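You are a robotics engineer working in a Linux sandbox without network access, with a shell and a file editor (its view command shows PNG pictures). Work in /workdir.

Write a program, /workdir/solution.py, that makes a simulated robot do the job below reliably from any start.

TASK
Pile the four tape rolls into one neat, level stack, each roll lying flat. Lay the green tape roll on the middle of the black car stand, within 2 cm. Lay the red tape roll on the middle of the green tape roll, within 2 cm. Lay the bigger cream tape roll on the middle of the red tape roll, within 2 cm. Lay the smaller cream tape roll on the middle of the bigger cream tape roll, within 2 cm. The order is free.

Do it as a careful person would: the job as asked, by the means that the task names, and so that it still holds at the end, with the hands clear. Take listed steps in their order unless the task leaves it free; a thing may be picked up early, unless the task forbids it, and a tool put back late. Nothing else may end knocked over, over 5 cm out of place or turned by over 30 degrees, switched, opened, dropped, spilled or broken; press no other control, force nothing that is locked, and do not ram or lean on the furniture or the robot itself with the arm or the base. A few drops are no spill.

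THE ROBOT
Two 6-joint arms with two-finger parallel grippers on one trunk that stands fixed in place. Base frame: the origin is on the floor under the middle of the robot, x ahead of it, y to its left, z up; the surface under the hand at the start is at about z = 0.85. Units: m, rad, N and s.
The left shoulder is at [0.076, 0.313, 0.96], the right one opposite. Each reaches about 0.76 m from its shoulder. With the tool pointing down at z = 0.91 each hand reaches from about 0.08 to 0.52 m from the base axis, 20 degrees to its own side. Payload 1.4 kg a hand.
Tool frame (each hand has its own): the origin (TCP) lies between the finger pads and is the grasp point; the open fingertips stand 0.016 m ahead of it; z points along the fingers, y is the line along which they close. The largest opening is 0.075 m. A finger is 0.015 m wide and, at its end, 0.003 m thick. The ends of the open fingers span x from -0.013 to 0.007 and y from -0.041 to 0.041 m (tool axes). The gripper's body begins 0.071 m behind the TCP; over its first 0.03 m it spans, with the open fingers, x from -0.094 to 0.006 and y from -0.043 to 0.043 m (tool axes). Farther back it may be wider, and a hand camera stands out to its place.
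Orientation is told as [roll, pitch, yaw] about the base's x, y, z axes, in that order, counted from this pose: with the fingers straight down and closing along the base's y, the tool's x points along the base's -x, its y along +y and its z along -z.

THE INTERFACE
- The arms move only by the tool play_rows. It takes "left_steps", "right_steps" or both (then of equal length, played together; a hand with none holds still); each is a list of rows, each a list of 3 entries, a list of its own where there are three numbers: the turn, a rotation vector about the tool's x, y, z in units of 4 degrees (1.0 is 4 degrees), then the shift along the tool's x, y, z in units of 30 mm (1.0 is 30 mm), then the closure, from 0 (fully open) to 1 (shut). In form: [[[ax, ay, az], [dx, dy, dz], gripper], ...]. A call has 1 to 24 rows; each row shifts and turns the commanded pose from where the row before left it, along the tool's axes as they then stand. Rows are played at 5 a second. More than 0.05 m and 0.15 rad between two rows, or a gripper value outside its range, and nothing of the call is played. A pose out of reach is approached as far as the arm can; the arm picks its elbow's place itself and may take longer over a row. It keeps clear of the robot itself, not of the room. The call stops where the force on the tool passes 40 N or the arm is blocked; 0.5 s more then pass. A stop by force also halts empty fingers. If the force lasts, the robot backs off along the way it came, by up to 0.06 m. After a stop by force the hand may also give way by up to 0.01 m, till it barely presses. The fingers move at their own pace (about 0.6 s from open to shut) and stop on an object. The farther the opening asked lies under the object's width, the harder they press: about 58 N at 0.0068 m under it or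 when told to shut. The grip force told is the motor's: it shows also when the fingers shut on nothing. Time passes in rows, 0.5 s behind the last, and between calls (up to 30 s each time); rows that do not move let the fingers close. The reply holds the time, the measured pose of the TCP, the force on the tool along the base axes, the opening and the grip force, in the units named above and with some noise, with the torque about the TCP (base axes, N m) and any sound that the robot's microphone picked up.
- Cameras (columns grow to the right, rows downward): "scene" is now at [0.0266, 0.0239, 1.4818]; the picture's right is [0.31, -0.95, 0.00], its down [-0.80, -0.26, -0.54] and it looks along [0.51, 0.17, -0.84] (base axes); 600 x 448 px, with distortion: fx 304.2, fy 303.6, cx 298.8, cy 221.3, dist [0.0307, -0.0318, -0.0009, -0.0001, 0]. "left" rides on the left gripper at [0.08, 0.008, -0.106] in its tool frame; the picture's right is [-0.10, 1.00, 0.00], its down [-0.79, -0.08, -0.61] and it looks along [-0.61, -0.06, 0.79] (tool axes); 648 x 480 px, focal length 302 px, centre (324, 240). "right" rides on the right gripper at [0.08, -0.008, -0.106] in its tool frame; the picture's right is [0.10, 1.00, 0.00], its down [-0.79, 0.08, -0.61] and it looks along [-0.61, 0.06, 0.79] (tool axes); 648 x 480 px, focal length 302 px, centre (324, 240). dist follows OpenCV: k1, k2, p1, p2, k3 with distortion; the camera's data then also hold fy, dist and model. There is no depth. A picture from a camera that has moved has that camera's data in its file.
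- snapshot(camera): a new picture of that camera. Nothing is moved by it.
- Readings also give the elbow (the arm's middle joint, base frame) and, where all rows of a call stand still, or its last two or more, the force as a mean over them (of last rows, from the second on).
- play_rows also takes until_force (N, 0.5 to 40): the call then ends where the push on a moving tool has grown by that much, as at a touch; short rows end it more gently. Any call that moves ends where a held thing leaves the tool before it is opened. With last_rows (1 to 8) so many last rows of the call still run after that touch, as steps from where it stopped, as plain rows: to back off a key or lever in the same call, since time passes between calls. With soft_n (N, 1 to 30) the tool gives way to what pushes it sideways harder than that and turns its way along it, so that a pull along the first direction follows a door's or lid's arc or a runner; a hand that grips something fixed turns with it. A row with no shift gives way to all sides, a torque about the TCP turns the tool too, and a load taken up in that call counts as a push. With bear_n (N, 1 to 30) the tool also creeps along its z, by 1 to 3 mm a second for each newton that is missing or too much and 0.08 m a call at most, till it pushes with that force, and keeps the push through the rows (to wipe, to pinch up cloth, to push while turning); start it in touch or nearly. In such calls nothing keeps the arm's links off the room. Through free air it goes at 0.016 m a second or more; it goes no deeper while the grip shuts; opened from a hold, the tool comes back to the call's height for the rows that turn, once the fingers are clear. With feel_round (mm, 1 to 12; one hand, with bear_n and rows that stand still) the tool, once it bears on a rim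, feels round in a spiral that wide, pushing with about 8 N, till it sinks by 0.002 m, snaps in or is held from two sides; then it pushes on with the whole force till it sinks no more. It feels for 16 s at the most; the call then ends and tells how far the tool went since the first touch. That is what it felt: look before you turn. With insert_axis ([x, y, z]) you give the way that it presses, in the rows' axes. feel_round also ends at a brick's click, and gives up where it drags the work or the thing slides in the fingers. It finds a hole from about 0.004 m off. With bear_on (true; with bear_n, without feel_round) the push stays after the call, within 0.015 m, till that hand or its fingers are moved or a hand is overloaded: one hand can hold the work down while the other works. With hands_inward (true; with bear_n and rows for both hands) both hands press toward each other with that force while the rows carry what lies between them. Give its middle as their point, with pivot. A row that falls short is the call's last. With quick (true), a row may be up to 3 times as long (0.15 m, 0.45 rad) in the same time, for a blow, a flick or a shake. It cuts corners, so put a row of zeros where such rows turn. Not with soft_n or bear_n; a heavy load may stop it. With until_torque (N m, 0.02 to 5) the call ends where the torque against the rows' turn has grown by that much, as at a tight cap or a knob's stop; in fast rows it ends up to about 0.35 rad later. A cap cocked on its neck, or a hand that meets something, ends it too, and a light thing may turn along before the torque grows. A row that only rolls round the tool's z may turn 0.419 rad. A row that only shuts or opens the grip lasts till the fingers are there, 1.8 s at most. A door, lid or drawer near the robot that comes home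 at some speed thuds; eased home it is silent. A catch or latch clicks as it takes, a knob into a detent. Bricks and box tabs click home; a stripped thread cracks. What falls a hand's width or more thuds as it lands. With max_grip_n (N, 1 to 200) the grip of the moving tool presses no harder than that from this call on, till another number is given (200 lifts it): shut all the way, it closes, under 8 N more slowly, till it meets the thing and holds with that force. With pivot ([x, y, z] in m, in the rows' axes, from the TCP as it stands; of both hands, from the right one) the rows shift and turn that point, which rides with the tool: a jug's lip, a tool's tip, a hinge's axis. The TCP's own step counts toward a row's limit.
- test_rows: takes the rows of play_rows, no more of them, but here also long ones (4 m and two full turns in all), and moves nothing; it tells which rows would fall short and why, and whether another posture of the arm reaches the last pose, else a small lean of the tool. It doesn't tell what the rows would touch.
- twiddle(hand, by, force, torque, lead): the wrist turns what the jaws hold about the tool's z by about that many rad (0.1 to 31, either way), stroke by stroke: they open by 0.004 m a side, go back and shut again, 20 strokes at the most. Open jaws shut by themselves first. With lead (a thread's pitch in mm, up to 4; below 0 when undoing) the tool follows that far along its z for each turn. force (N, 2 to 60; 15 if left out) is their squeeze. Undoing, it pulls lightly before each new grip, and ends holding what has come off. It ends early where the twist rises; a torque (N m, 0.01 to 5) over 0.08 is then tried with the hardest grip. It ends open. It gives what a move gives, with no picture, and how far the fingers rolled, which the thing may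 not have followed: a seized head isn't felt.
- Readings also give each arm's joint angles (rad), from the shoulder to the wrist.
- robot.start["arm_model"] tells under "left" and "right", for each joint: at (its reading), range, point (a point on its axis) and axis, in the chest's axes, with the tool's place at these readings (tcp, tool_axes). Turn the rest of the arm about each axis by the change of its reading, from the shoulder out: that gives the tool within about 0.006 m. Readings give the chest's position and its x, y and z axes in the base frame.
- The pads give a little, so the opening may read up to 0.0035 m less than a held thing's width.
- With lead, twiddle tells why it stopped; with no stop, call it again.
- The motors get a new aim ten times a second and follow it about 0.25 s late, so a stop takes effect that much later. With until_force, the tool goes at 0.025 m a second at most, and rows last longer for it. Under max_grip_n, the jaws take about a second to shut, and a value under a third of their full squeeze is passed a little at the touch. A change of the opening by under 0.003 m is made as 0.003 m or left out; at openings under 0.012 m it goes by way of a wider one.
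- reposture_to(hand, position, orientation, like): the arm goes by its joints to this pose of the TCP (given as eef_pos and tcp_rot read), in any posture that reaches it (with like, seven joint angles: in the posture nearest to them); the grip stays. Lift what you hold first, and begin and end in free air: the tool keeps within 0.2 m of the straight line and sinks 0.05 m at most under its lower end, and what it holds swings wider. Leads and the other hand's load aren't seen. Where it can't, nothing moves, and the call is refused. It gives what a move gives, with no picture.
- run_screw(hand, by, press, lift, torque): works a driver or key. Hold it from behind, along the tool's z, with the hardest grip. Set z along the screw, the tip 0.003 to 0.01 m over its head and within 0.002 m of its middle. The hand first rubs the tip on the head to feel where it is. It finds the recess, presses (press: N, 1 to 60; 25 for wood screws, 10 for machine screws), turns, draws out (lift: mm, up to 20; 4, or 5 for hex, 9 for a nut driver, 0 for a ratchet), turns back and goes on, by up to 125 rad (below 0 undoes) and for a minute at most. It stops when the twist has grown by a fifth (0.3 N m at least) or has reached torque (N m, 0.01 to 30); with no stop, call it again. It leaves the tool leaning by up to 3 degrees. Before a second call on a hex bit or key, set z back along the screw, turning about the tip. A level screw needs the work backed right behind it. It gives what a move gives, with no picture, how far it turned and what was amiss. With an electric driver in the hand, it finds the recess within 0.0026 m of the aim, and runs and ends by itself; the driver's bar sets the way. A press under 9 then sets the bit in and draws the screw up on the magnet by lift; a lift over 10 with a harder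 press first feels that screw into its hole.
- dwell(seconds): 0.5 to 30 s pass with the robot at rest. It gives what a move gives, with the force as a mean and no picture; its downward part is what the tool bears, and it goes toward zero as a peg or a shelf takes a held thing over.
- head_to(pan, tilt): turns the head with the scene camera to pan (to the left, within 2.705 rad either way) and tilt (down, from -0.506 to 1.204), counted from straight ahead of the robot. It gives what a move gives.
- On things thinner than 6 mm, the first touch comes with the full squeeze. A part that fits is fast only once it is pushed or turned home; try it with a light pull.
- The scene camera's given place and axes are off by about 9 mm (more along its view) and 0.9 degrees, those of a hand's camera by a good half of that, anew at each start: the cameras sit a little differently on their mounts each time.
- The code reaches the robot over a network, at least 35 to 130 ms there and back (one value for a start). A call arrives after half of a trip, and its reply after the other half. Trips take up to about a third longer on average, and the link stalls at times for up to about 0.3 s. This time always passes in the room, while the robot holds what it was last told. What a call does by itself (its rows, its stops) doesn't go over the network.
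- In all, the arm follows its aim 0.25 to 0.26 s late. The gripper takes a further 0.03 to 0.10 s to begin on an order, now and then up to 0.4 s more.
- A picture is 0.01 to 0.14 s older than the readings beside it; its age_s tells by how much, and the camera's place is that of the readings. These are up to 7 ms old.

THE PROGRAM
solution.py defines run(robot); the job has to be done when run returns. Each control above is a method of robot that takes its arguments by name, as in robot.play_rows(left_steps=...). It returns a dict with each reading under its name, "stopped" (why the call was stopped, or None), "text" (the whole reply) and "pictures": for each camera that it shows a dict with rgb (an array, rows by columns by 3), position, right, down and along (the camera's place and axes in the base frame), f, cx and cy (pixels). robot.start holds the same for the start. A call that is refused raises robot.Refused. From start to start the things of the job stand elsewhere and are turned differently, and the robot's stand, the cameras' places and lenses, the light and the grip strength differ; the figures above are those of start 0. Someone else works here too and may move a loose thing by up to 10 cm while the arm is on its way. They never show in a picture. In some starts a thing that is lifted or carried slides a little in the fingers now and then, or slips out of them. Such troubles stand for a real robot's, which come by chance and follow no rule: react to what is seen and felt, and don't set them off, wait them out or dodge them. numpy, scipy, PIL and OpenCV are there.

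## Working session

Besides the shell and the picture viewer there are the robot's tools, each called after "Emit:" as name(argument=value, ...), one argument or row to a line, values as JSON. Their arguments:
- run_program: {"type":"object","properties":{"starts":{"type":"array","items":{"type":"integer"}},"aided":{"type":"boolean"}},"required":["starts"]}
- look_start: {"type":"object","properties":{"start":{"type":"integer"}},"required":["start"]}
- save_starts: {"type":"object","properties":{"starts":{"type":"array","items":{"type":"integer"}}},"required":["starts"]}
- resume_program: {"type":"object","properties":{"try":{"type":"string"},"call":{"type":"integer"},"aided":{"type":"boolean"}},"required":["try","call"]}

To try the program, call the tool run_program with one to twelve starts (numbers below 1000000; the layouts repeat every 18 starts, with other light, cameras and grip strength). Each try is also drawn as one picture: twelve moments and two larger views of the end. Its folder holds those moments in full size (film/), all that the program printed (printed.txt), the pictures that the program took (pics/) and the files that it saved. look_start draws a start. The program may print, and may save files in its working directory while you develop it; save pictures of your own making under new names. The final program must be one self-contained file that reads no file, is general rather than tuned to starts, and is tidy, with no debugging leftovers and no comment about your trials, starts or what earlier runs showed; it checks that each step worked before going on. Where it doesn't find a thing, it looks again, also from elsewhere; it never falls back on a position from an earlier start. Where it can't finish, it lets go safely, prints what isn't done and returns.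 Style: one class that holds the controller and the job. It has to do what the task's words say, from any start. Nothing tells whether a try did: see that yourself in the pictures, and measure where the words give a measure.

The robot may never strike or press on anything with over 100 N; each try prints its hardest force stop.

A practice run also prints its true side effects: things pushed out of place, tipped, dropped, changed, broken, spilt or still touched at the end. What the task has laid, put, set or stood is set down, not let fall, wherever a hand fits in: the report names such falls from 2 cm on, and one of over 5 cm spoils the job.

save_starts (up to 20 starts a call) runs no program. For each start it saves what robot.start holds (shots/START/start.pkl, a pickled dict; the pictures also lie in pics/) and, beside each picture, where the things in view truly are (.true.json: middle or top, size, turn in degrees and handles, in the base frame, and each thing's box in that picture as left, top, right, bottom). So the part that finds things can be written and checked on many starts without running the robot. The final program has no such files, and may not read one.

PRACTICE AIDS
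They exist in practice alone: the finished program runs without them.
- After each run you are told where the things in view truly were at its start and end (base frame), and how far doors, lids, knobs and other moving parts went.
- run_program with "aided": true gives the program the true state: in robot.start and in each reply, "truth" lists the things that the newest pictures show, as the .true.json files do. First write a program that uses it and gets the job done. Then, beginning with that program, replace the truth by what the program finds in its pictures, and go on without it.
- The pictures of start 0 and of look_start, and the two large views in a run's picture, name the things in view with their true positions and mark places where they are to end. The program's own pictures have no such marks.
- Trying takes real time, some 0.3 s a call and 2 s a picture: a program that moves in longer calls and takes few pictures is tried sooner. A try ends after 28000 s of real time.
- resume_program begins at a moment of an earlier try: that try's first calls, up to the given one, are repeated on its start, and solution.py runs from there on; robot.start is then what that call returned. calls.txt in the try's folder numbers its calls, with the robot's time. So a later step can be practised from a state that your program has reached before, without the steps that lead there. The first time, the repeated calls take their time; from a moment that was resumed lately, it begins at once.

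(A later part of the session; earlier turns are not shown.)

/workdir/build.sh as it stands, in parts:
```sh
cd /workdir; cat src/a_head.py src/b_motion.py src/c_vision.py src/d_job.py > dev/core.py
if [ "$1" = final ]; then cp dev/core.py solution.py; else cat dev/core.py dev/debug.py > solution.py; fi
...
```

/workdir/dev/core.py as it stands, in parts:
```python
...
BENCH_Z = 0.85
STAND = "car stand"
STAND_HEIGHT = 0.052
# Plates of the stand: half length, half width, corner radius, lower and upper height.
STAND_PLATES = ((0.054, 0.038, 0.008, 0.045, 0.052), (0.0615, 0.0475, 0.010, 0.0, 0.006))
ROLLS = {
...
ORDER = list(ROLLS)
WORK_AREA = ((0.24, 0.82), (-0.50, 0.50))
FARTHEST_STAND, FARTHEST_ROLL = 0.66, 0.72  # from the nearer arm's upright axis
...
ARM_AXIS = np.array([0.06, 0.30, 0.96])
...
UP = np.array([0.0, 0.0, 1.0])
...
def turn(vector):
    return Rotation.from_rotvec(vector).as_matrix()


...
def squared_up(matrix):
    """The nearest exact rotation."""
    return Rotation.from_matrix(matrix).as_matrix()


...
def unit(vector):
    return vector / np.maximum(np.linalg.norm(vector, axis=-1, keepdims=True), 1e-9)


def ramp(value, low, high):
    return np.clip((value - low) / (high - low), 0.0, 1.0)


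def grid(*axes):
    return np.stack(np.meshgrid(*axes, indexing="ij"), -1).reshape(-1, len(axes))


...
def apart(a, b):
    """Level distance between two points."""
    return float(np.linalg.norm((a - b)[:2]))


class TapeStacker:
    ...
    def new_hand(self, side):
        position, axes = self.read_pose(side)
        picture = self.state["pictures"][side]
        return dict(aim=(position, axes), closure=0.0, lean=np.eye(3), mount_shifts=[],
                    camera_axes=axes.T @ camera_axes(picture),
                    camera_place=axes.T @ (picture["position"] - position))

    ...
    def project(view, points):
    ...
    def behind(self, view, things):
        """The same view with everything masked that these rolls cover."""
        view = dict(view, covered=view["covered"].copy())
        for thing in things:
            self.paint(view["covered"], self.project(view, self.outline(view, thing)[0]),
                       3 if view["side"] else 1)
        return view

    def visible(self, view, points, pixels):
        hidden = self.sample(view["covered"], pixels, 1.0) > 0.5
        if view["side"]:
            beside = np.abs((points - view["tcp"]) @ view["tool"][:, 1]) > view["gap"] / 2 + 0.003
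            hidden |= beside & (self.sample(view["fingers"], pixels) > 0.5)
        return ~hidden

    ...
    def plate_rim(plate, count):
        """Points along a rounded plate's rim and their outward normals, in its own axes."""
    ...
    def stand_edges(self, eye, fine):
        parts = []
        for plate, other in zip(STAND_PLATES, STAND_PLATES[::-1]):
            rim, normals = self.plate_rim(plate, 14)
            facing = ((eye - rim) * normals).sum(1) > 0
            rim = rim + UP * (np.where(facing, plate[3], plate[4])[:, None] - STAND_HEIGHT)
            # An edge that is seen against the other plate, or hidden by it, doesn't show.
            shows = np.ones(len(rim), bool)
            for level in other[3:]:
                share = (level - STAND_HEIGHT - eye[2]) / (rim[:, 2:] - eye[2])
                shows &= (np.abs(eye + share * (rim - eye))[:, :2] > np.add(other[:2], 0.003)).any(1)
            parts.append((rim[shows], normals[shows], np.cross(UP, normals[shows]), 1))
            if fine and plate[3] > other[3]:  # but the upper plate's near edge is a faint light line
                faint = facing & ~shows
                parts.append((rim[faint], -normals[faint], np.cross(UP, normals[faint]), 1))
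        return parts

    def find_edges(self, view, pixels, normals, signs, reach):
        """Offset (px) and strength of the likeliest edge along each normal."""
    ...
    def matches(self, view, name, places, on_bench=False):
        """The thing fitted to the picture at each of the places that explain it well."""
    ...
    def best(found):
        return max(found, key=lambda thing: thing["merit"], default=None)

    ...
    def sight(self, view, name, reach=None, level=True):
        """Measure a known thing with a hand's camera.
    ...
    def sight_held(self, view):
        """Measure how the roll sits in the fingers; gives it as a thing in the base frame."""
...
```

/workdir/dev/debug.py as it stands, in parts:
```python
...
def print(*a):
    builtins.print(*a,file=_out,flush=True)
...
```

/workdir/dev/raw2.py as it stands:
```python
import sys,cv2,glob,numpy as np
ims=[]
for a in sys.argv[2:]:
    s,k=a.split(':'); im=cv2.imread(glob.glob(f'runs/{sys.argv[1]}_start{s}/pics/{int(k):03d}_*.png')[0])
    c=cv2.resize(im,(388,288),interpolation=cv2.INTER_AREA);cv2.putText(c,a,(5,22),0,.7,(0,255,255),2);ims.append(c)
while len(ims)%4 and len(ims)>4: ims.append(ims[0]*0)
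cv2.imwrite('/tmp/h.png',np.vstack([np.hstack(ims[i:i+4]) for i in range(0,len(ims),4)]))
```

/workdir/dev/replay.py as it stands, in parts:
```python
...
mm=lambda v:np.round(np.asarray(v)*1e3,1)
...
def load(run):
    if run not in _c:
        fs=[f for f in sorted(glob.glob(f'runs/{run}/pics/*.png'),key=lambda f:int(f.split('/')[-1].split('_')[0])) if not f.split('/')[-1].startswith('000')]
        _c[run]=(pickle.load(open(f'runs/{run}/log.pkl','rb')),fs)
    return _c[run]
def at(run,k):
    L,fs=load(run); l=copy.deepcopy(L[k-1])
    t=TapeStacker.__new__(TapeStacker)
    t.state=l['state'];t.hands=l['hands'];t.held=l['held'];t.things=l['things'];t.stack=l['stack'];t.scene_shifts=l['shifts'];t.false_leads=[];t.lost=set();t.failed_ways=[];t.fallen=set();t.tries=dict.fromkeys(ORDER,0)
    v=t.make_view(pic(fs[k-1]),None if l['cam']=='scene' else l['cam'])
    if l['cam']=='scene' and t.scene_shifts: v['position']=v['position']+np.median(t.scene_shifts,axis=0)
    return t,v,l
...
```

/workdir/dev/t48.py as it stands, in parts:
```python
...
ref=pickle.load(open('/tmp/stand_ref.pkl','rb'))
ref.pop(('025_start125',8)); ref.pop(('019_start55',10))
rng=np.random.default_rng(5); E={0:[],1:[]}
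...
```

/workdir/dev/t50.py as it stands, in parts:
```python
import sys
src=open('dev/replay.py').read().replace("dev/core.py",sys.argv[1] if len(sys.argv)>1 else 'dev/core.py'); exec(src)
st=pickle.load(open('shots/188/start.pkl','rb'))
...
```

View /tmp/h1.png

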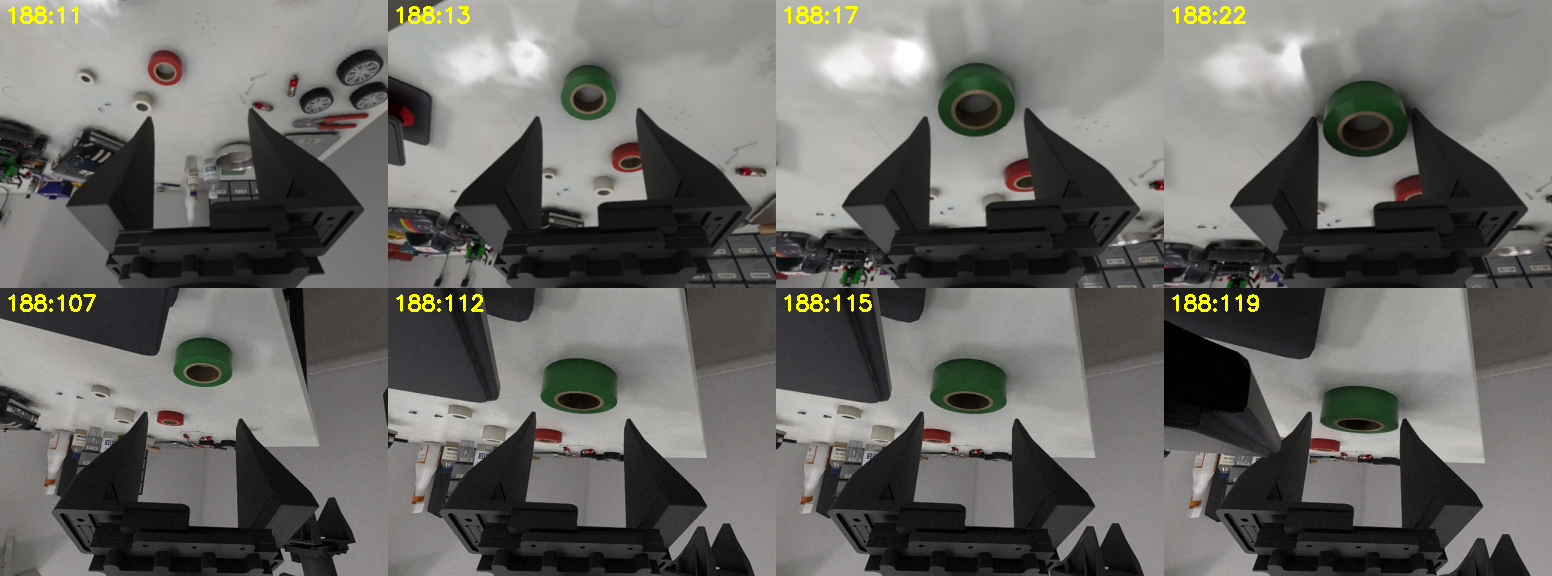

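View /tmp/h.png

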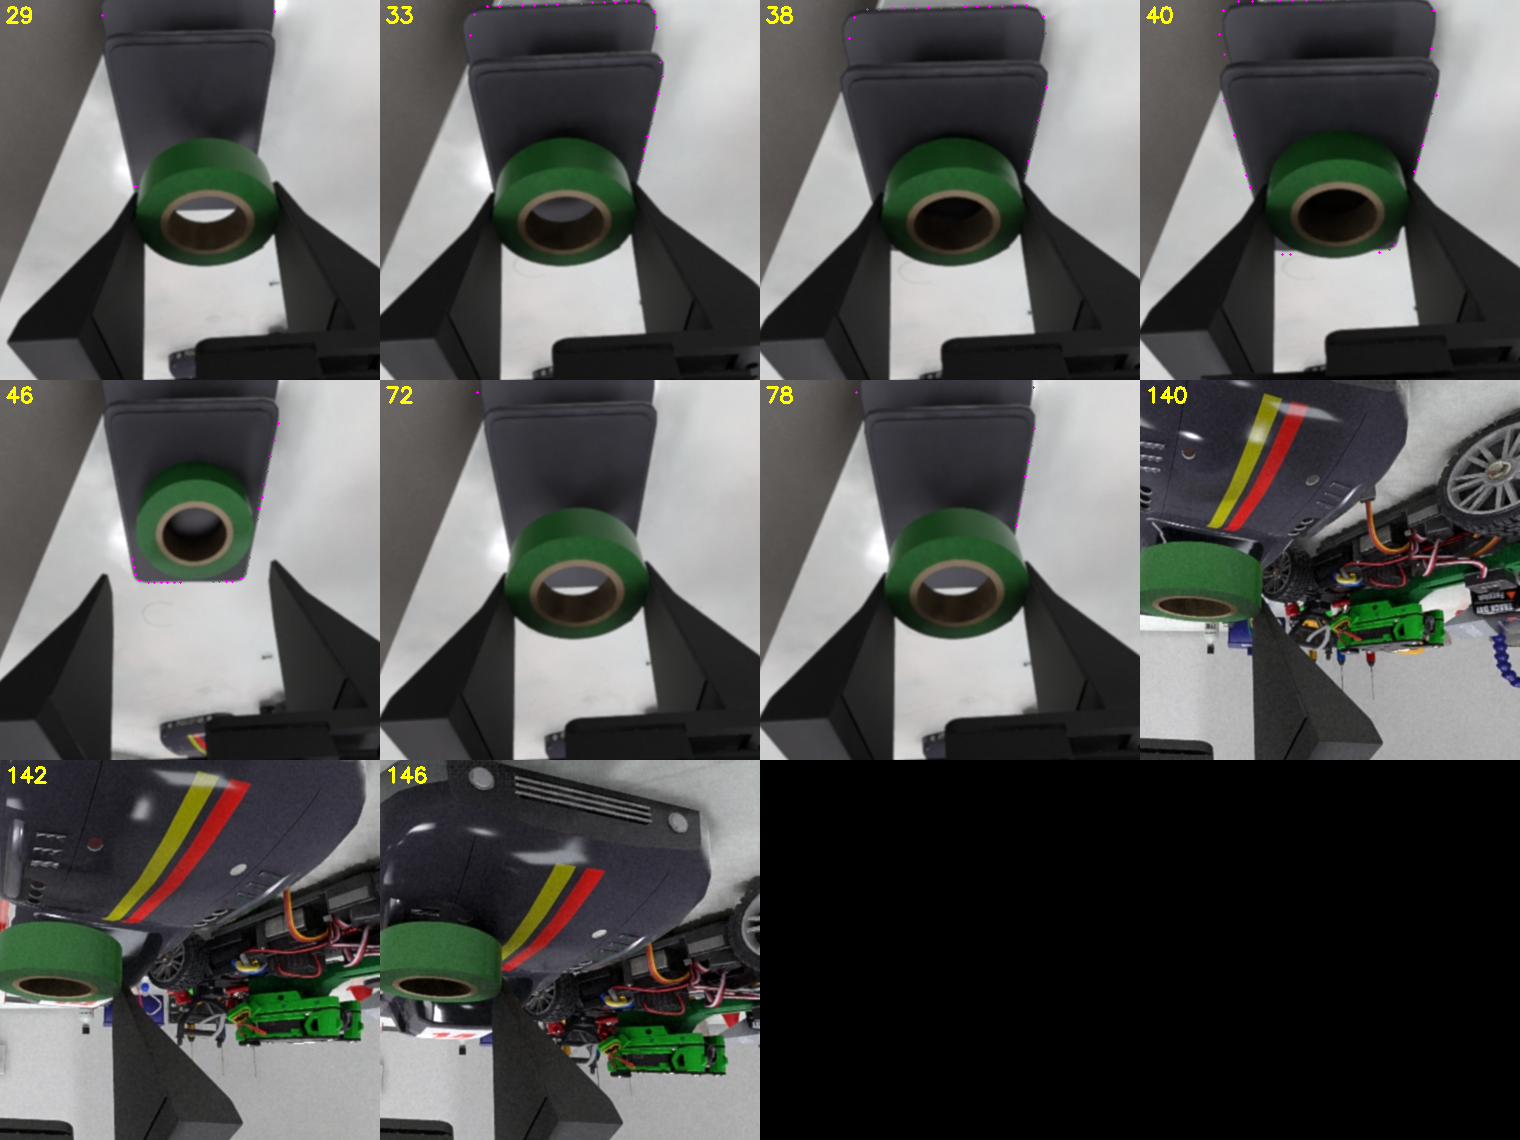

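```bash
cd /workdir && cp dev/core.py /tmp/core_v7.py && sed 's/np.add(other\[:2\], 0.003)/np.add(other[:2], 0.0)/' /tmp/core_v7.py > /tmp/core_m0.py && diff /tmp/core_v7.py /tmp/core_m0.py; python dev/t50.py /tmp/core_m0.py | grep -v 'green roll \['; cp /tmp/h.png /tmp/h1.png; ls -la /tmp/stand_ref.pkl; (time python dev/t48.py /tmp/core_v7.py) > /tmp/a.txt 2>&1 & (cd /workdir; sleep 20; python dev/t48.py /tmp/core_m0.py > /tmp/b.txt 2>&1); wait; cat /tmp/a.txt /tmp/b.txt
```

```text
821c821
<                 shows &= (np.abs(eye + share * (rim - eye))[:, :2] > np.add(other[:2], 0.003)).any(1)
---
>                 shows &= (np.abs(eye + share * (rim - eye))[:, :2] > np.add(other[:2], 0.0)).any(1)
7 scene [ 0.3417 -0.0511  0.9021] yaw 126 sl 0.0 sup 1.00 shown 1.00 edges 67 sc 0.85
[]
[[-8.  -6.5 -1.6]]
29 [ 0.3302 -0.0403  0.9074] yaw 125 sl 0.0 sup 0.83 shown 0.30 edges 23 sc 0.57
33 [ 0.3399 -0.0515  0.9074] yaw 124 sl 0.0 sup 0.86 shown 0.64 edges 51 sc 0.48
38 [ 0.3405 -0.0517  0.9067] yaw 125 sl 0.0 sup 0.84 shown 0.62 edges 50 sc 0.48
40 [ 0.3411 -0.0518  0.9063] yaw 125 sl 0.0 sup 0.77 shown 0.70 edges 56 sc 0.48
The green roll lies on the car stand, 3 mm off its middle.
46 [ 0.344  -0.0493  0.9132] yaw 180 sl 1.5 sup 0.97 shown 1.00 edges 178 sc 1.00 | [ 0.3414 -0.0492  0.907 ] yaw 124 sl 1.1 sup 0.63 shown 0.74 edges 59 sc 0.48
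50 scene [ 0.3388 -0.0457  0.9021] yaw 126 sl 0.0 sup 1.00 shown 0.90 edges 60 sc 0.83
72 [ 0.3422 -0.0501  0.9066] yaw 124 sl 0.0 sup 0.87 shown 0.47 edges 38 sc 0.57
75 scene [ 0.341  -0.0502  0.902 ] yaw 126 sl 0.0 sup 1.00 shown 0.90 edges 60 sc 0.84
78 [ 0.3427 -0.0506  0.906 ] yaw 124 sl 0.0 sup 0.84 shown 0.47 edges 38 sc 0.57
81 scene [ 0.3422 -0.0502  0.902 ] yaw 126 sl 0.0 sup 1.00 shown 0.91 edges 61 sc 0.87
The green roll is no longer seen in its place.
103 scene [ 0.3422 -0.0502  0.902 ] yaw 126 sl 0.0 sup 1.00 shown 0.91 edges 61 sc 0.87
140 the car stand is not where it was
142 the car stand is not where it was
146 the car stand is not where it was
[[-8.  -6.5 -1.6]
 [-7.7 -6.4 -1.7]
 [-7.8 -6.4 -1.9]
 [-7.8 -6.4 -1.8]
 [-7.7 -6.4 -1.7]
 [-7.8 -6.4 -1.6]
 [-7.6 -6.4 -1.8]] [ 0.0508 -1.1462  0.0111]
-rw-r--r-- 1 agent agent 60633 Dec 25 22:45 /tmp/stand_ref.pkl
/tmp/core_v7.py 0 166 lost 0 wrong 0 [0.  1.9 2.6] []
/tmp/core_v7.py 1 166 lost 0 wrong 0 [0.  1.9 2.4] []

real	1m45.721s
user	1m45.007s
sys	0m0.128s
/tmp/core_m0.py 0 166 lost 0 wrong 1 [0.1 2.1 3.2] [('014_start15', 8, 20)]
/tmp/core_m0.py 1 166 lost 0 wrong 0 [0.1 1.9 2.5] []
```

View /tmp/h1.png

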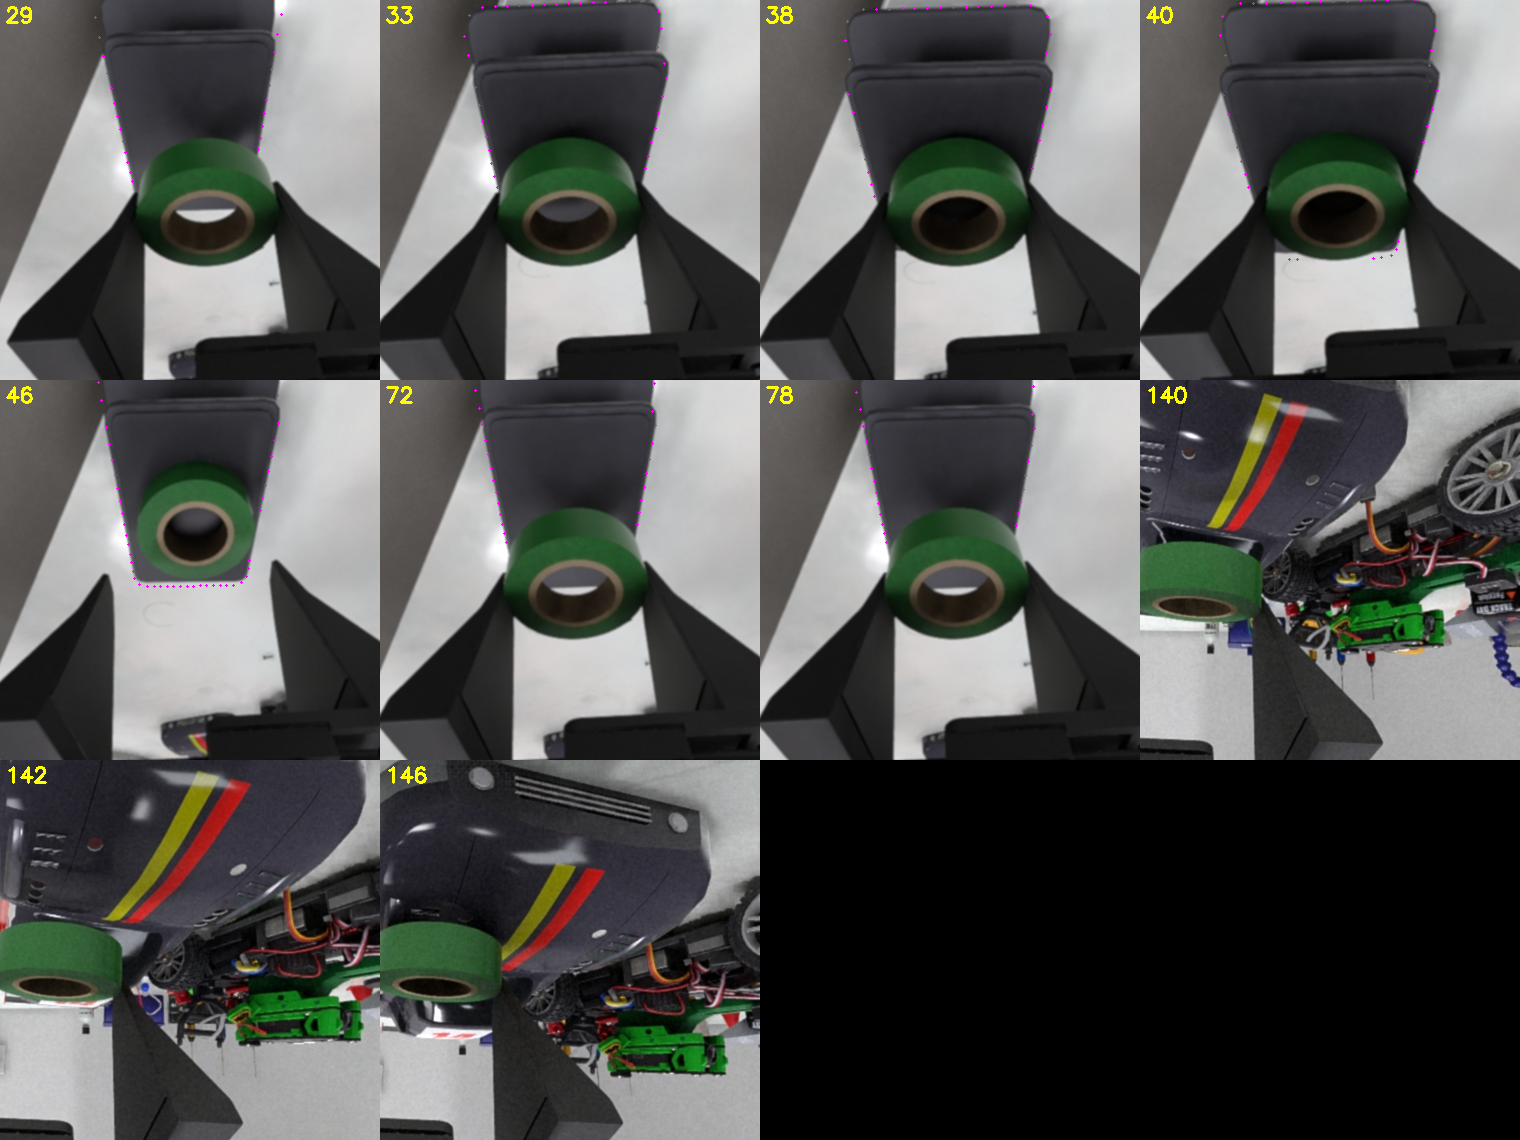

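```bash
cd /workdir && python - <<'E'
import cv2,numpy as np
def g(k,x0,y0,w=320,h=220):
    im=cv2.imread(f'runs/027_start188/pics/{k}.png')[y0:y0+h,x0:x0+w].astype(np.float32)
    im=np.clip((im/255)**0.55*300,0,255).astype(np.uint8)
    return cv2.resize(im,None,fx=2.4,fy=2.4,interpolation=cv2.INTER_CUBIC)
cv2.imwrite('/tmp/h.png',np.vstack([np.hstack([g('179_right',180,0),g('294_right',0,60)]),np.hstack([g('112_right',0,0),g('038_left',160,0)])]))
E
python - <<'E'
import json
for t in json.load(open('/workdir/shots/188/pics/000_scene.true.json'))if 1 else []:
    if isinstance(t,dict) and 'stand' in t.get('name',''): print(t)
E
head -c 600 /workdir/shots/188/pics/000_scene.true.json
```

```text
{"time_s": 0.0, "things": [{"name": "insulating tape", "centre": [0.401, 0.208, 0.859], "size": [0.062, 0.062, 0.019], "yaw": 129.0, "tilt": 0, "foot_top_z": [0.85, 0.869], "box": [268, 160, 293, 185]}, {"name": "car stand", "centre": [0.341, -0.052, 0.876], "size": [0.124, 0.096, 0.052], "yaw": 126.0, "tilt": 0, "foot_top_z": [0.85, 0.902], "box": [343, 194, 408, 247]}, {"name": "insulating tape", "centre": [0.544, 0.236, 0.859], "size": [0.062, 0.062, 0.019], "yaw": -10.0, "tilt": 0, "foot_top_z": [0.85, 0.869], "box": [277, 119, 301, 140]}, {"name": "masking tape roll", "centre": [0.623, 0.
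```

View /tmp/h.png

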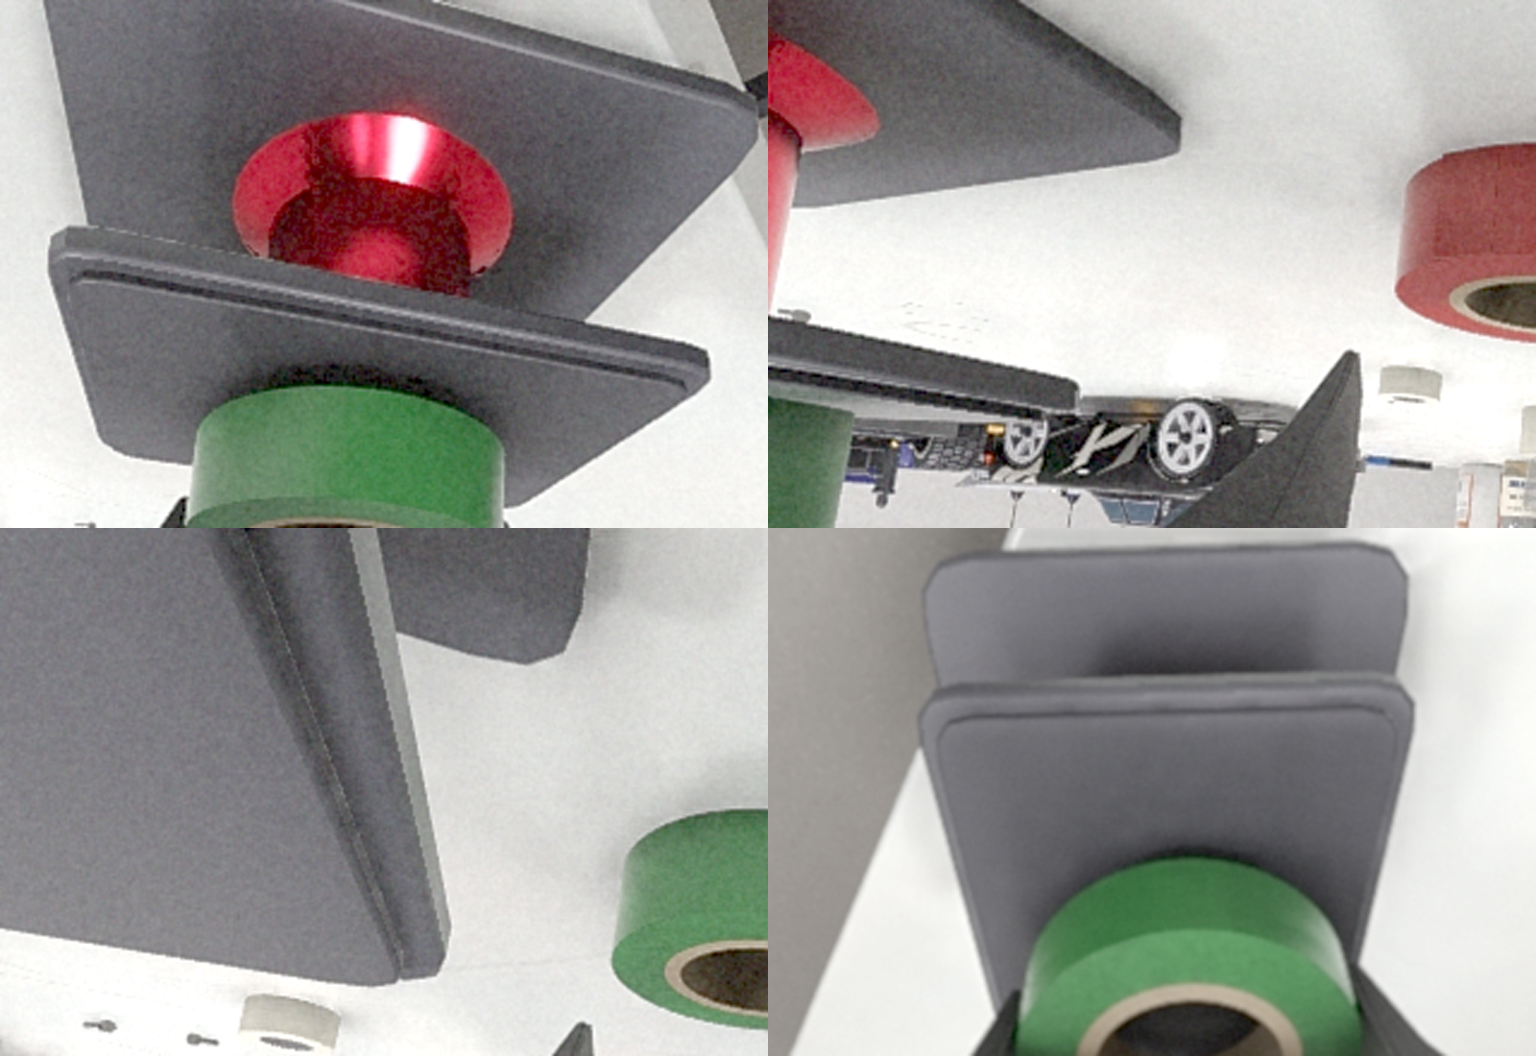

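```bash
cd /workdir && cat > dev/t51.py <<'E'
# bundle fit of the stand's sizes
import sys,os
src=open('dev/replay.py').read().replace("dev/core.py",'/tmp/core_m0.py'); exec(src)
ref=pickle.load(open('/tmp/stand_ref.pkl','rb'))
ref.pop(('025_start125',8)); ref.pop(('019_start55',10))
items=[]
for (run,k),b in ref.items():
    t,v,l=at(run,k); r=t.sight_held(v); items.append([t,t.behind(v,[r]),b,None,run,k])
for run in sorted(os.listdir('runs')):
    if not os.path.exists(f'runs/{run}/log.pkl') or int(run[:3])<15: continue
    L,fs=load(run)
    if len(L)!=len(fs): continue
    for k in range(2,len(L)+1):
        p,l=L[k-2],L[k-1]
        if p['held'] and not l['held'] and l['cam']==p['cam']!='scene' and p['held']['name']==ORDER[0] and l['things'][ORDER[0]]['at'][2]>0.89:
            t,v,l=at(run,k)
            try:
                r=t.sight(v,ORDER[0],0.016,level=False); vb=t.behind(v,[r]); b=t.sight(vb,STAND,level=False); items.append([t,vb,b,r,run,k])
            except RuntimeError as e: print(run,k,e)
for it in items:
    for key in ('green','red','cream'): it[1].pop(key,None)
print(len(items),sum(i[3] is not None for i in items))
def plates(d): return ((d[0],d[1],d[2],d[3],d[4]),(d[5],d[6],d[7],0.0,d[8]))
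d=np.array([0.054,0.038,0.008,0.045,0.052,0.0615,0.0475,0.010,0.006]); d0=d.copy()
def pts(t,d,eye):
    out=[]
    P=plates(d)
    for plate,other in zip(P,P[::-1]):
        rim,n=t.plate_rim(plate,14); rim0=t.plate_rim(plates(dcur)[P.index(plate)],14)[0]
        facing=((eye-rim0)*n).sum(1)>0
        rim=rim+UP*(np.where(facing,plate[3],plate[4])[:,None]-STAND_HEIGHT)
        shows=np.ones(len(rim),bool)
        for level in other[3:]:
            share=(level-STAND_HEIGHT-eye[2])/(rim[:,2:]-eye[2])
            shows&=(np.abs(eye+share*(rim-eye))[:,:2]>np.add(other[:2],0.0005)).any(1)
        out.append((rim,n,shows))
    return [np.concatenate([o[i] for o in out]) for i in range(3)]
for rnd in range(14):
    reach=6 if rnd<3 else 4 if rnd<8 else 2.5
    dcur=d.copy(); H=np.diag(1/np.full(9,0.004)**2); g=-(d-d0)/0.004**2; keep=[]; sup=[]; dz=[]
    for it in items:
        t,v,b,r=it[:4]
        eye=(v['position']-b['at'])@b['pose']
        p,n,shows=pts(t,d,eye); W=lambda p:b['at']+p@b['pose'].T
        X=W(p); u=t.project(v,X)
        nn=unit(t.project(v,X+1e-4*np.cross(UP,n)@b['pose'].T)-u)[:,::-1]*[1,-1]
        mo=lambda D:((t.project(v,X+1e-4*D)-u)*nn).sum(1)/1e-4
        nn*=np.where(mo(n@b['pose'].T)<0,-1,1)[:,None]
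        ok=shows&t.visible(v,X[None],u[None])[0]
        off,st=t.find_edges(v,u,nn,np.ones(len(u)),reach)
        w=ok*ramp(st,0.03,0.08)/(1+(off/(0.35*reach))**2)/0.5**2
        Jp=np.array([mo(a) for a in np.eye(3)]+[mo(np.cross(a,X-b['at'])) for a in np.eye(3)]).T
        Jd=np.array([mo((pts(t,d+1e-5*e,eye)[0]-p)@b['pose'].T/1e-5) for e in np.eye(9)]).T
        A=Jp.T@(Jp*w[:,None])+np.diag(1/np.r_[[0.004]*3,0.02,0.02,0.1]**2); a=Jp.T@(w*off)
        if r is not None:
            e=(r['at']-b['at'])@b['pose'][:,2]-0.0095; j=np.r_[b['pose'][:,2],0,0,0]; A+=np.outer(j,j)/0.0007**2; a+=j*e/0.0007**2; dz.append(e)
        B=Jp.T@(Jd*w[:,None]); Ai=np.linalg.inv(A)
        H+=Jd.T@(Jd*w[:,None])-B.T@Ai@B; g+=Jd.T@(w*off)-B.T@Ai@a; keep.append((Ai,a,B))
        sup.append((ok&(np.abs(off)<1)&(st>0.015)).sum()/max(ok.sum(),20))
    s=np.linalg.solve(H,g) if rnd else 0*d; d=d+s
    for it,(Ai,a,B) in zip(items,keep):
        q=Ai@(a-B@s); b=it[2]; it[2]=dict(b,at=b['at']+q[:3],pose=squared_up(turn(q[3:])@b['pose']))
    print(rnd,mm(d),np.percentile(sup,[5,25,50]).round(2),mm(np.percentile(dz,[5,50,95])),flush=True)
print(mm(np.sqrt(np.diag(np.linalg.inv(H)))))
E
time python dev/t51.py
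```

```text
206 40
0 [54.  38.   8.  45.  52.  61.5 47.5 10.   6. ] [0.67 0.81 0.86] [-1.4  1.1  2.2]
1 [54.4 39.2  7.4 44.7 49.9 61.7 47.6 10.5  4.3] [0.74 0.84 0.9 ] [-1.4  1.   2. ]
2 [54.7 39.7  7.1 44.9 49.  61.9 47.9 10.9  3.4] [0.8  0.95 0.98] [-0.6  0.   0.6]
3 [54.8 39.8  7.1 45.  48.7 62.  48.  11.1  3.1] [0.84 0.98 1.  ] [-0.4 -0.1  0.4]
4 [54.9 39.9  7.2 45.  48.6 62.  48.1 11.2  3. ] [0.91 0.99 1.  ] [-0.4 -0.1  0.5]
5 [54.9 39.9  7.2 45.  48.5 62.  48.1 11.2  2.9] [0.94 1.   1.  ] [-0.4 -0.1  0.4]
6 [54.9 39.9  7.2 45.  48.5 62.1 48.1 11.2  2.9] [0.94 1.   1.  ] [-0.4 -0.1  0.4]
7 [54.9 39.9  7.2 45.  48.5 62.1 48.1 11.2  2.9] [0.95 1.   1.  ] [-0.4 -0.1  0.4]
8 [54.9 39.9  7.2 45.  48.5 62.1 48.1 11.2  2.9] [0.95 1.   1.  ] [-0.4 -0.1  0.4]
9 [54.9 39.9  7.2 45.  48.5 62.1 48.1 11.2  2.9] [0.95 1.   1.  ] [-0.4 -0.1  0.4]
10 [54.9 39.9  7.2 45.  48.5 62.1 48.1 11.2  2.9] [0.95 1.   1.  ] [-0.4 -0.1  0.4]
11 [54.9 39.9  7.2 45.  48.5 62.1 48.1 11.2  2.9] [0.95 1.   1.  ] [-0.4 -0.1  0.4]
12 [54.9 39.9  7.2 45.  48.5 62.1 48.1 11.2  2.9] [0.95 1.   1.  ] [-0.4 -0.1  0.4]
13 [54.9 39.9  7.2 45.  48.5 62.1 48.1 11.2  2.9] [0.95 1.   1.  ] [-0.4 -0.1  0.4]
[0.  0.  0.1 0.1 0.1 0.  0.  0.1 0.1]
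real	1m12.454s
user	1m9.093s
sys	0m3.161s
```

```bash
cd /workdir && cp -r src src_v7 2>/dev/null; python - <<'E'
import re
p='src/a_head.py'; s=open(p).read()
s=s.replace("((0.054, 0.038, 0.008, 0.045, 0.052), (0.0615, 0.0475, 0.010, 0.0, 0.006))","((0.055, 0.040, 0.007, 0.045, 0.0485), (0.062, 0.048, 0.011, 0.0, 0.003))")
open(p,'w').write(s)
p='src/c_vision.py'; s=open(p).read()
assert "np.add(other[:2], 0.003)" in s
s=s.replace("np.add(other[:2], 0.003)","other[:2]")
open(p,'w').write(s)
E
cat src/a_head.py src/b_motion.py src/c_vision.py src/d_job.py > dev/core.py; diff dev/core.py /tmp/core_v7.py; ls src_v7; python dev/t50.py | grep -v 'green roll \['
cat > dev/t52.py <<'E'
# scene: merits of true and false candidates
import sys,os
src=open('dev/replay.py').read(); exec(src)
part=int(sys.argv[1]); out=[]; i=0
for run in sorted(os.listdir('runs')):
    if not os.path.exists(f'runs/{run}/log.pkl') or int(run[:3])<13: continue
    L,fs=load(run)
    if len(L)!=len(fs): continue
    ks=[k for k in range(1,len(L)+1) if L[k-1]['cam']=='scene' and L[k-1]['truth']]
    for k in ks:
        i+=1
        if i%2!=part: continue
        t,v,l=at(run,k)
        T=[x for x in l['truth'] if 'stand' in x['name']]
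        if not T: continue
        c=np.array(T[0]['centre']); step=0.007
        places=grid(np.arange(*WORK_AREA[0],step),np.arange(*WORK_AREA[1],step),[BENCH_Z+STAND_HEIGHT])
        places=places[np.linalg.norm(np.abs(places[:,:2])-ARM_AXIS[:2],axis=1)<FARTHEST_STAND]
        near=np.linalg.norm(places[:,:2]-c[:2],axis=1)<0.08
        a=t.best(t.matches(v,STAND,places[near],True)); b=t.best(t.matches(v,STAND,places[~near],True))
        f=lambda x:(x['score'],x['support'],x['shown'],apart(x['at'],c),*x['at'][:2]) if x else None
        out.append((run,k,len(t.stack),f(a),f(b)))
pickle.dump(out,open(f'/tmp/sc{part}.pkl','wb'))
E
(timeout 560 python dev/t52.py 0 & timeout 560 python dev/t52.py 1; wait); python - <<'E'
import pickle,numpy as np
np.set_printoptions(precision=2,suppress=True,linewidth=150)
o=pickle.load(open('/tmp/sc0.pkl','rb'))+pickle.load(open('/tmp/sc1.pkl','rb'))
print(len(o),'true lost',[(x[0],x[1]) for x in o if not x[3]])
A=np.array([x[3] for x in o if x[3]]); print('true',np.percentile(np.c_[A[:,:3],A[:,0]+A[:,1],A[:,3]*1e3],[0,1,5,50,99,100],axis=0))
B=np.array([x[4] for x in o if x[4]]); print('false',len(B),np.percentile(np.c_[B[:,:3],B[:,0]+B[:,1]],[0,50,95,99,100],axis=0))
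print([(x[0],x[1],x[2],np.round(x[3],2)) for x in sorted([x for x in o if x[3]],key=lambda x:x[3][0]+x[3][1])[:6]])
print([(x[0],x[1],x[2],np.round(x[4],2)) for x in sorted([x for x in o if x[4]],key=lambda x:-x[4][0]-x[4][1])[:6]])
E
```

```text
15c15
< STAND_PLATES = ((0.055, 0.040, 0.007, 0.045, 0.0485), (0.062, 0.048, 0.011, 0.0, 0.003))
---
> STAND_PLATES = ((0.054, 0.038, 0.008, 0.045, 0.052), (0.0615, 0.0475, 0.010, 0.0, 0.006))
821c821
<                 shows &= (np.abs(eye + share * (rim - eye))[:, :2] > other[:2]).any(1)
---
>                 shows &= (np.abs(eye + share * (rim - eye))[:, :2] > np.add(other[:2], 0.003)).any(1)
a_head.py
b_motion.py
c_vision.py
d_job.py
src
7 scene [ 0.3422 -0.0515  0.902 ] yaw 127 sl 0.0 sup 1.00 shown 1.00 edges 68 sc 0.85
[]
[[-8.  -6.5 -1.6]]
29 [ 0.3306 -0.0409  0.903 ] yaw 125 sl 0.0 sup 0.83 shown 0.31 edges 24 sc 0.57
33 [ 0.341  -0.0539  0.9036] yaw 125 sl 0.0 sup 0.87 shown 0.65 edges 52 sc 0.53
38 [ 0.3433 -0.0566  0.903 ] yaw 125 sl 0.0 sup 0.96 shown 0.64 edges 51 sc 0.56
40 [ 0.3437 -0.0563  0.9028] yaw 125 sl 0.0 sup 0.96 shown 0.62 edges 50 sc 0.56
The green roll lies on the car stand, 2 mm off its middle.
46 [ 0.3455 -0.0527  0.9135] yaw 0 sl 2.8 sup 0.96 shown 1.00 edges 178 sc 1.00 | [ 0.3444 -0.0549  0.9033] yaw 125 sl 2.6 sup 0.89 shown 0.69 edges 54 sc 0.56
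50 scene [ 0.3393 -0.0461  0.902 ] yaw 126 sl 0.0 sup 1.00 shown 0.90 edges 61 sc 0.84
72 [ 0.3419 -0.0526  0.903 ] yaw 124 sl 0.0 sup 0.86 shown 0.47 edges 37 sc 0.57
75 scene [ 0.3417 -0.0526  0.902 ] yaw 126 sl 0.0 sup 1.00 shown 0.90 edges 61 sc 0.85
78 [ 0.3416 -0.0526  0.9032] yaw 124 sl 0.0 sup 0.86 shown 0.46 edges 36 sc 0.57
81 scene [ 0.3415 -0.0525  0.902 ] yaw 126 sl 0.0 sup 1.00 shown 0.90 edges 61 sc 0.85
The green roll is no longer seen in its place.
103 scene [ 0.3416 -0.0525  0.902 ] yaw 126 sl 0.0 sup 1.00 shown 0.90 edges 61 sc 0.85
140 the car stand is not where it was
142 the car stand is not where it was
146 the car stand is not where it was
[[-8.  -6.5 -1.6]
 [-7.7 -6.4 -1.7]
 [-7.8 -6.4 -1.9]
 [-7.8 -6.4 -1.8]
 [-7.7 -6.4 -1.7]
 [-7.8 -6.4 -1.6]
 [-7.6 -6.4 -1.8]] [ 1.4216 -0.3666 -0.2702]
403 true lost []
true [[ 0.63  0.69  0.71  1.4   0.12]
 [ 0.65  0.73  0.72  1.51  0.88]
 [ 0.71  0.86  0.74  1.65  1.92]
 [ 0.99  1.    0.91  1.94  7.23]
 [ 1.    1.    1.    2.   44.56]
 [ 1.    1.    1.    2.   46.16]]
false 124 [[0.44 0.55 0.7  1.02]
 [0.56 0.6  0.86 1.17]
 [0.66 0.82 1.   1.44]
 [0.68 0.87 1.   1.51]
 [0.73 0.93 1.   1.54]]
[('019_start53', 11, 1, array([0.66, 0.73, 0.93, 0.01, 0.43, 0.01])), ('019_start53', 1, 0, array([0.75, 0.72, 1.  , 0.02, 0.45, 0.02])), ('026_start143', 50, 4, array([0.64, 0.86, 0.75, 0.  , 0.44, 0.02])), ('019_start53', 31, 3, array([0.65, 0.86, 0.74, 0.01, 0.43, 0.01])), ('014_start35', 29, 2, array([0.65, 0.86, 0.74, 0.01, 0.43, 0.01])), ('026_start143', 15, 1, array([0.63, 0.9 , 0.93, 0.  , 0.44, 0.02]))]
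[('019_start48', 20, 2, array([ 0.66,  0.87,  0.74,  0.41,  0.67, -0.42])), ('019_start48', 42, 4, array([ 0.66,  0.86,  0.76,  0.41,  0.67, -0.42])), ('016_start37', 79, 4, array([ 0.59,  0.93,  0.74,  0.45,  0.67, -0.47])), ('019_start48', 30, 3, array([ 0.65,  0.85,  0.74,  0.41,  0.67, -0.42])), ('016_start37', 64, 3, array([ 0.58,  0.87,  0.74,  0.45,  0.67, -0.47])), ('019_start48', 10, 1, array([ 0.64,  0.8 ,  0.82,  0.41,  0.67, -0.42]))]
```

```bash
cd /workdir && rm -r src_v7/src; for s in 187 191 197; do echo $s; ls runs/027_start$s/pics/*.png | xargs -n1 basename | sed 's/.png//;s/_left/L/;s/_right/R/;s/_scene/S/' | tr '\n' ' '; echo; done
```

```text
187
000L 000R 000S 007S 011L 014L 018L 022L 025L 030L 033L 036L 042L 046S 050L 056L 060L 064L 068L 072L 077L 082L 084L 089L 095S 099L 105L 107L 111L 115L 119L 123L 125L 130L 136L 139S 143R 148R 153S 156R 162R 167R 171R 173R 175R 187S 190R 196R 199R 203R 207R 210R 212R 214R 220R 223S 
191
000L 000R 000S 006S 010R 016R 021S 025R 031R 036R 038R 042R 045R 049R 053R 058R 064R 066S 070L 072L 075L 079L 082L 086L 090L 095L 100L 105L 109L 114L 119S 140S 143R 149R 151R 156R 159R 161R 166R 170R 175R 178S 183R 188R 190R 192R 196R 199R 203R 206R 211R 214S 218R 224R 226R 230R 234R 237R 241R 243R 247R 253R 256S 
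197
000L 000R 000S 007S 011L 013L 017L 020L 024L 027L 031L 036L 042L 048S 052L 054L 056L 061L 065L 069L 073L 077L 081L 084L 089L 091L 097L 101S 105L 111L 115L 118L 123L 128S 132L 138L 142L 145L 150L 152L 155L 159L 162L 165L 171L 174S 177R 182R 184R 187R 191R 195R 197R 202R 207R 210S 
```

```bash
cd /workdir && python dev/raw2.py 027 187:139 187:148 187:153 187:175 191:6 191:16 191:21 191:66 191:90 191:100 191:109 191:114 197:101 197:123 197:128 197:118; for k in 086 090 095 100 105 109 114; do cat runs/027_start191/pics/${k}_left.json; echo; done; sed -n 76,106p runs/027_start191/calls.txt | tr '\n' ';'
```

```text
{"position": [0.4372, 0.1824, 0.9111], "right": [0.3748, 0.9218, 0.0985], "down": [0.0741, -0.1357, 0.988], "along": [0.9242, -0.3629, -0.1193], "f": 301.7, "cx": 324.0, "cy": 240.0, "age_s": 0.047}
{"position": [0.4027, -0.0473, 1.0011], "right": [0.7601, 0.643, 0.0934], "down": [-0.0073, -0.1354, 0.9907], "along": [0.6498, -0.7538, -0.0981], "f": 301.7, "cx": 324.0, "cy": 240.0, "age_s": 0.026}
{"position": [0.4088, -0.064, 0.9817], "right": [0.7638, 0.6396, 0.0873], "down": [-0.0167, -0.1156, 0.9932], "along": [0.6453, -0.76, -0.0777], "f": 301.7, "cx": 324.0, "cy": 240.0, "age_s": 0.044}
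{"position": [0.4077, -0.0623, 0.9628], "right": [0.7655, 0.6374, 0.0873], "down": [-0.0088, -0.1253, 0.992], "along": [0.6433, -0.7603, -0.0904], "f": 301.7, "cx": 324.0, "cy": 240.0, "age_s": 0.043}
{"position": [0.4072, -0.0604, 0.9751], "right": [0.7645, 0.6378, 0.0936], "down": [0.0047, -0.1507, 0.9885], "along": [0.6446, -0.7553, -0.1182], "f": 301.7, "cx": 324.0, "cy": 240.0, "age_s": 0.032}
{"position": [0.4054, -0.0588, 0.9766], "right": [0.768, 0.634, 0.0915], "down": [0.0175, -0.1636, 0.9863], "along": [0.6403, -0.7559, -0.1367], "f": 301.7, "cx": 324.0, "cy": 240.0, "age_s": 0.027}
{"position": [0.3961, -0.0483, 0.9876], "right": [0.7686, 0.6339, 0.0858], "down": [0.0572, -0.2018, 0.9778], "along": [0.6371, -0.7466, -0.1913], "f": 301.7, "cx": 324.0, "cy": 240.0, "age_s": 0.042}
76 124.2 s play_rows;77 124.3 s snapshot;78 127.7 s play_rows;79 129.7 s play_rows;80 131.7 s play_rows;81 131.8 s snapshot;82 136.6 s play_rows;83 138.5 s play_rows;84 140.1 s play_rows;85 140.2 s snapshot;86 142.5 s play_rows;87 143.9 s play_rows;88 145.6 s play_rows;89 145.7 s snapshot;90 148.1 s play_rows;91 149.5 s play_rows;92 151.0 s play_rows;93 151.1 s snapshot;94 154.3 s play_rows;95 159.8 s play_rows;96 163.0 s play_rows;97 163.1 s snapshot;98 170.6 s play_rows;99 172.3 s play_rows;100 173.3 s play_rows;101 174.3 s play_rows;102 175.4 s play_rows;103 176.4 s play_rows;104 177.4 s play_rows;105 178.5 s play_rows;106 179.5 s play_rows;
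```

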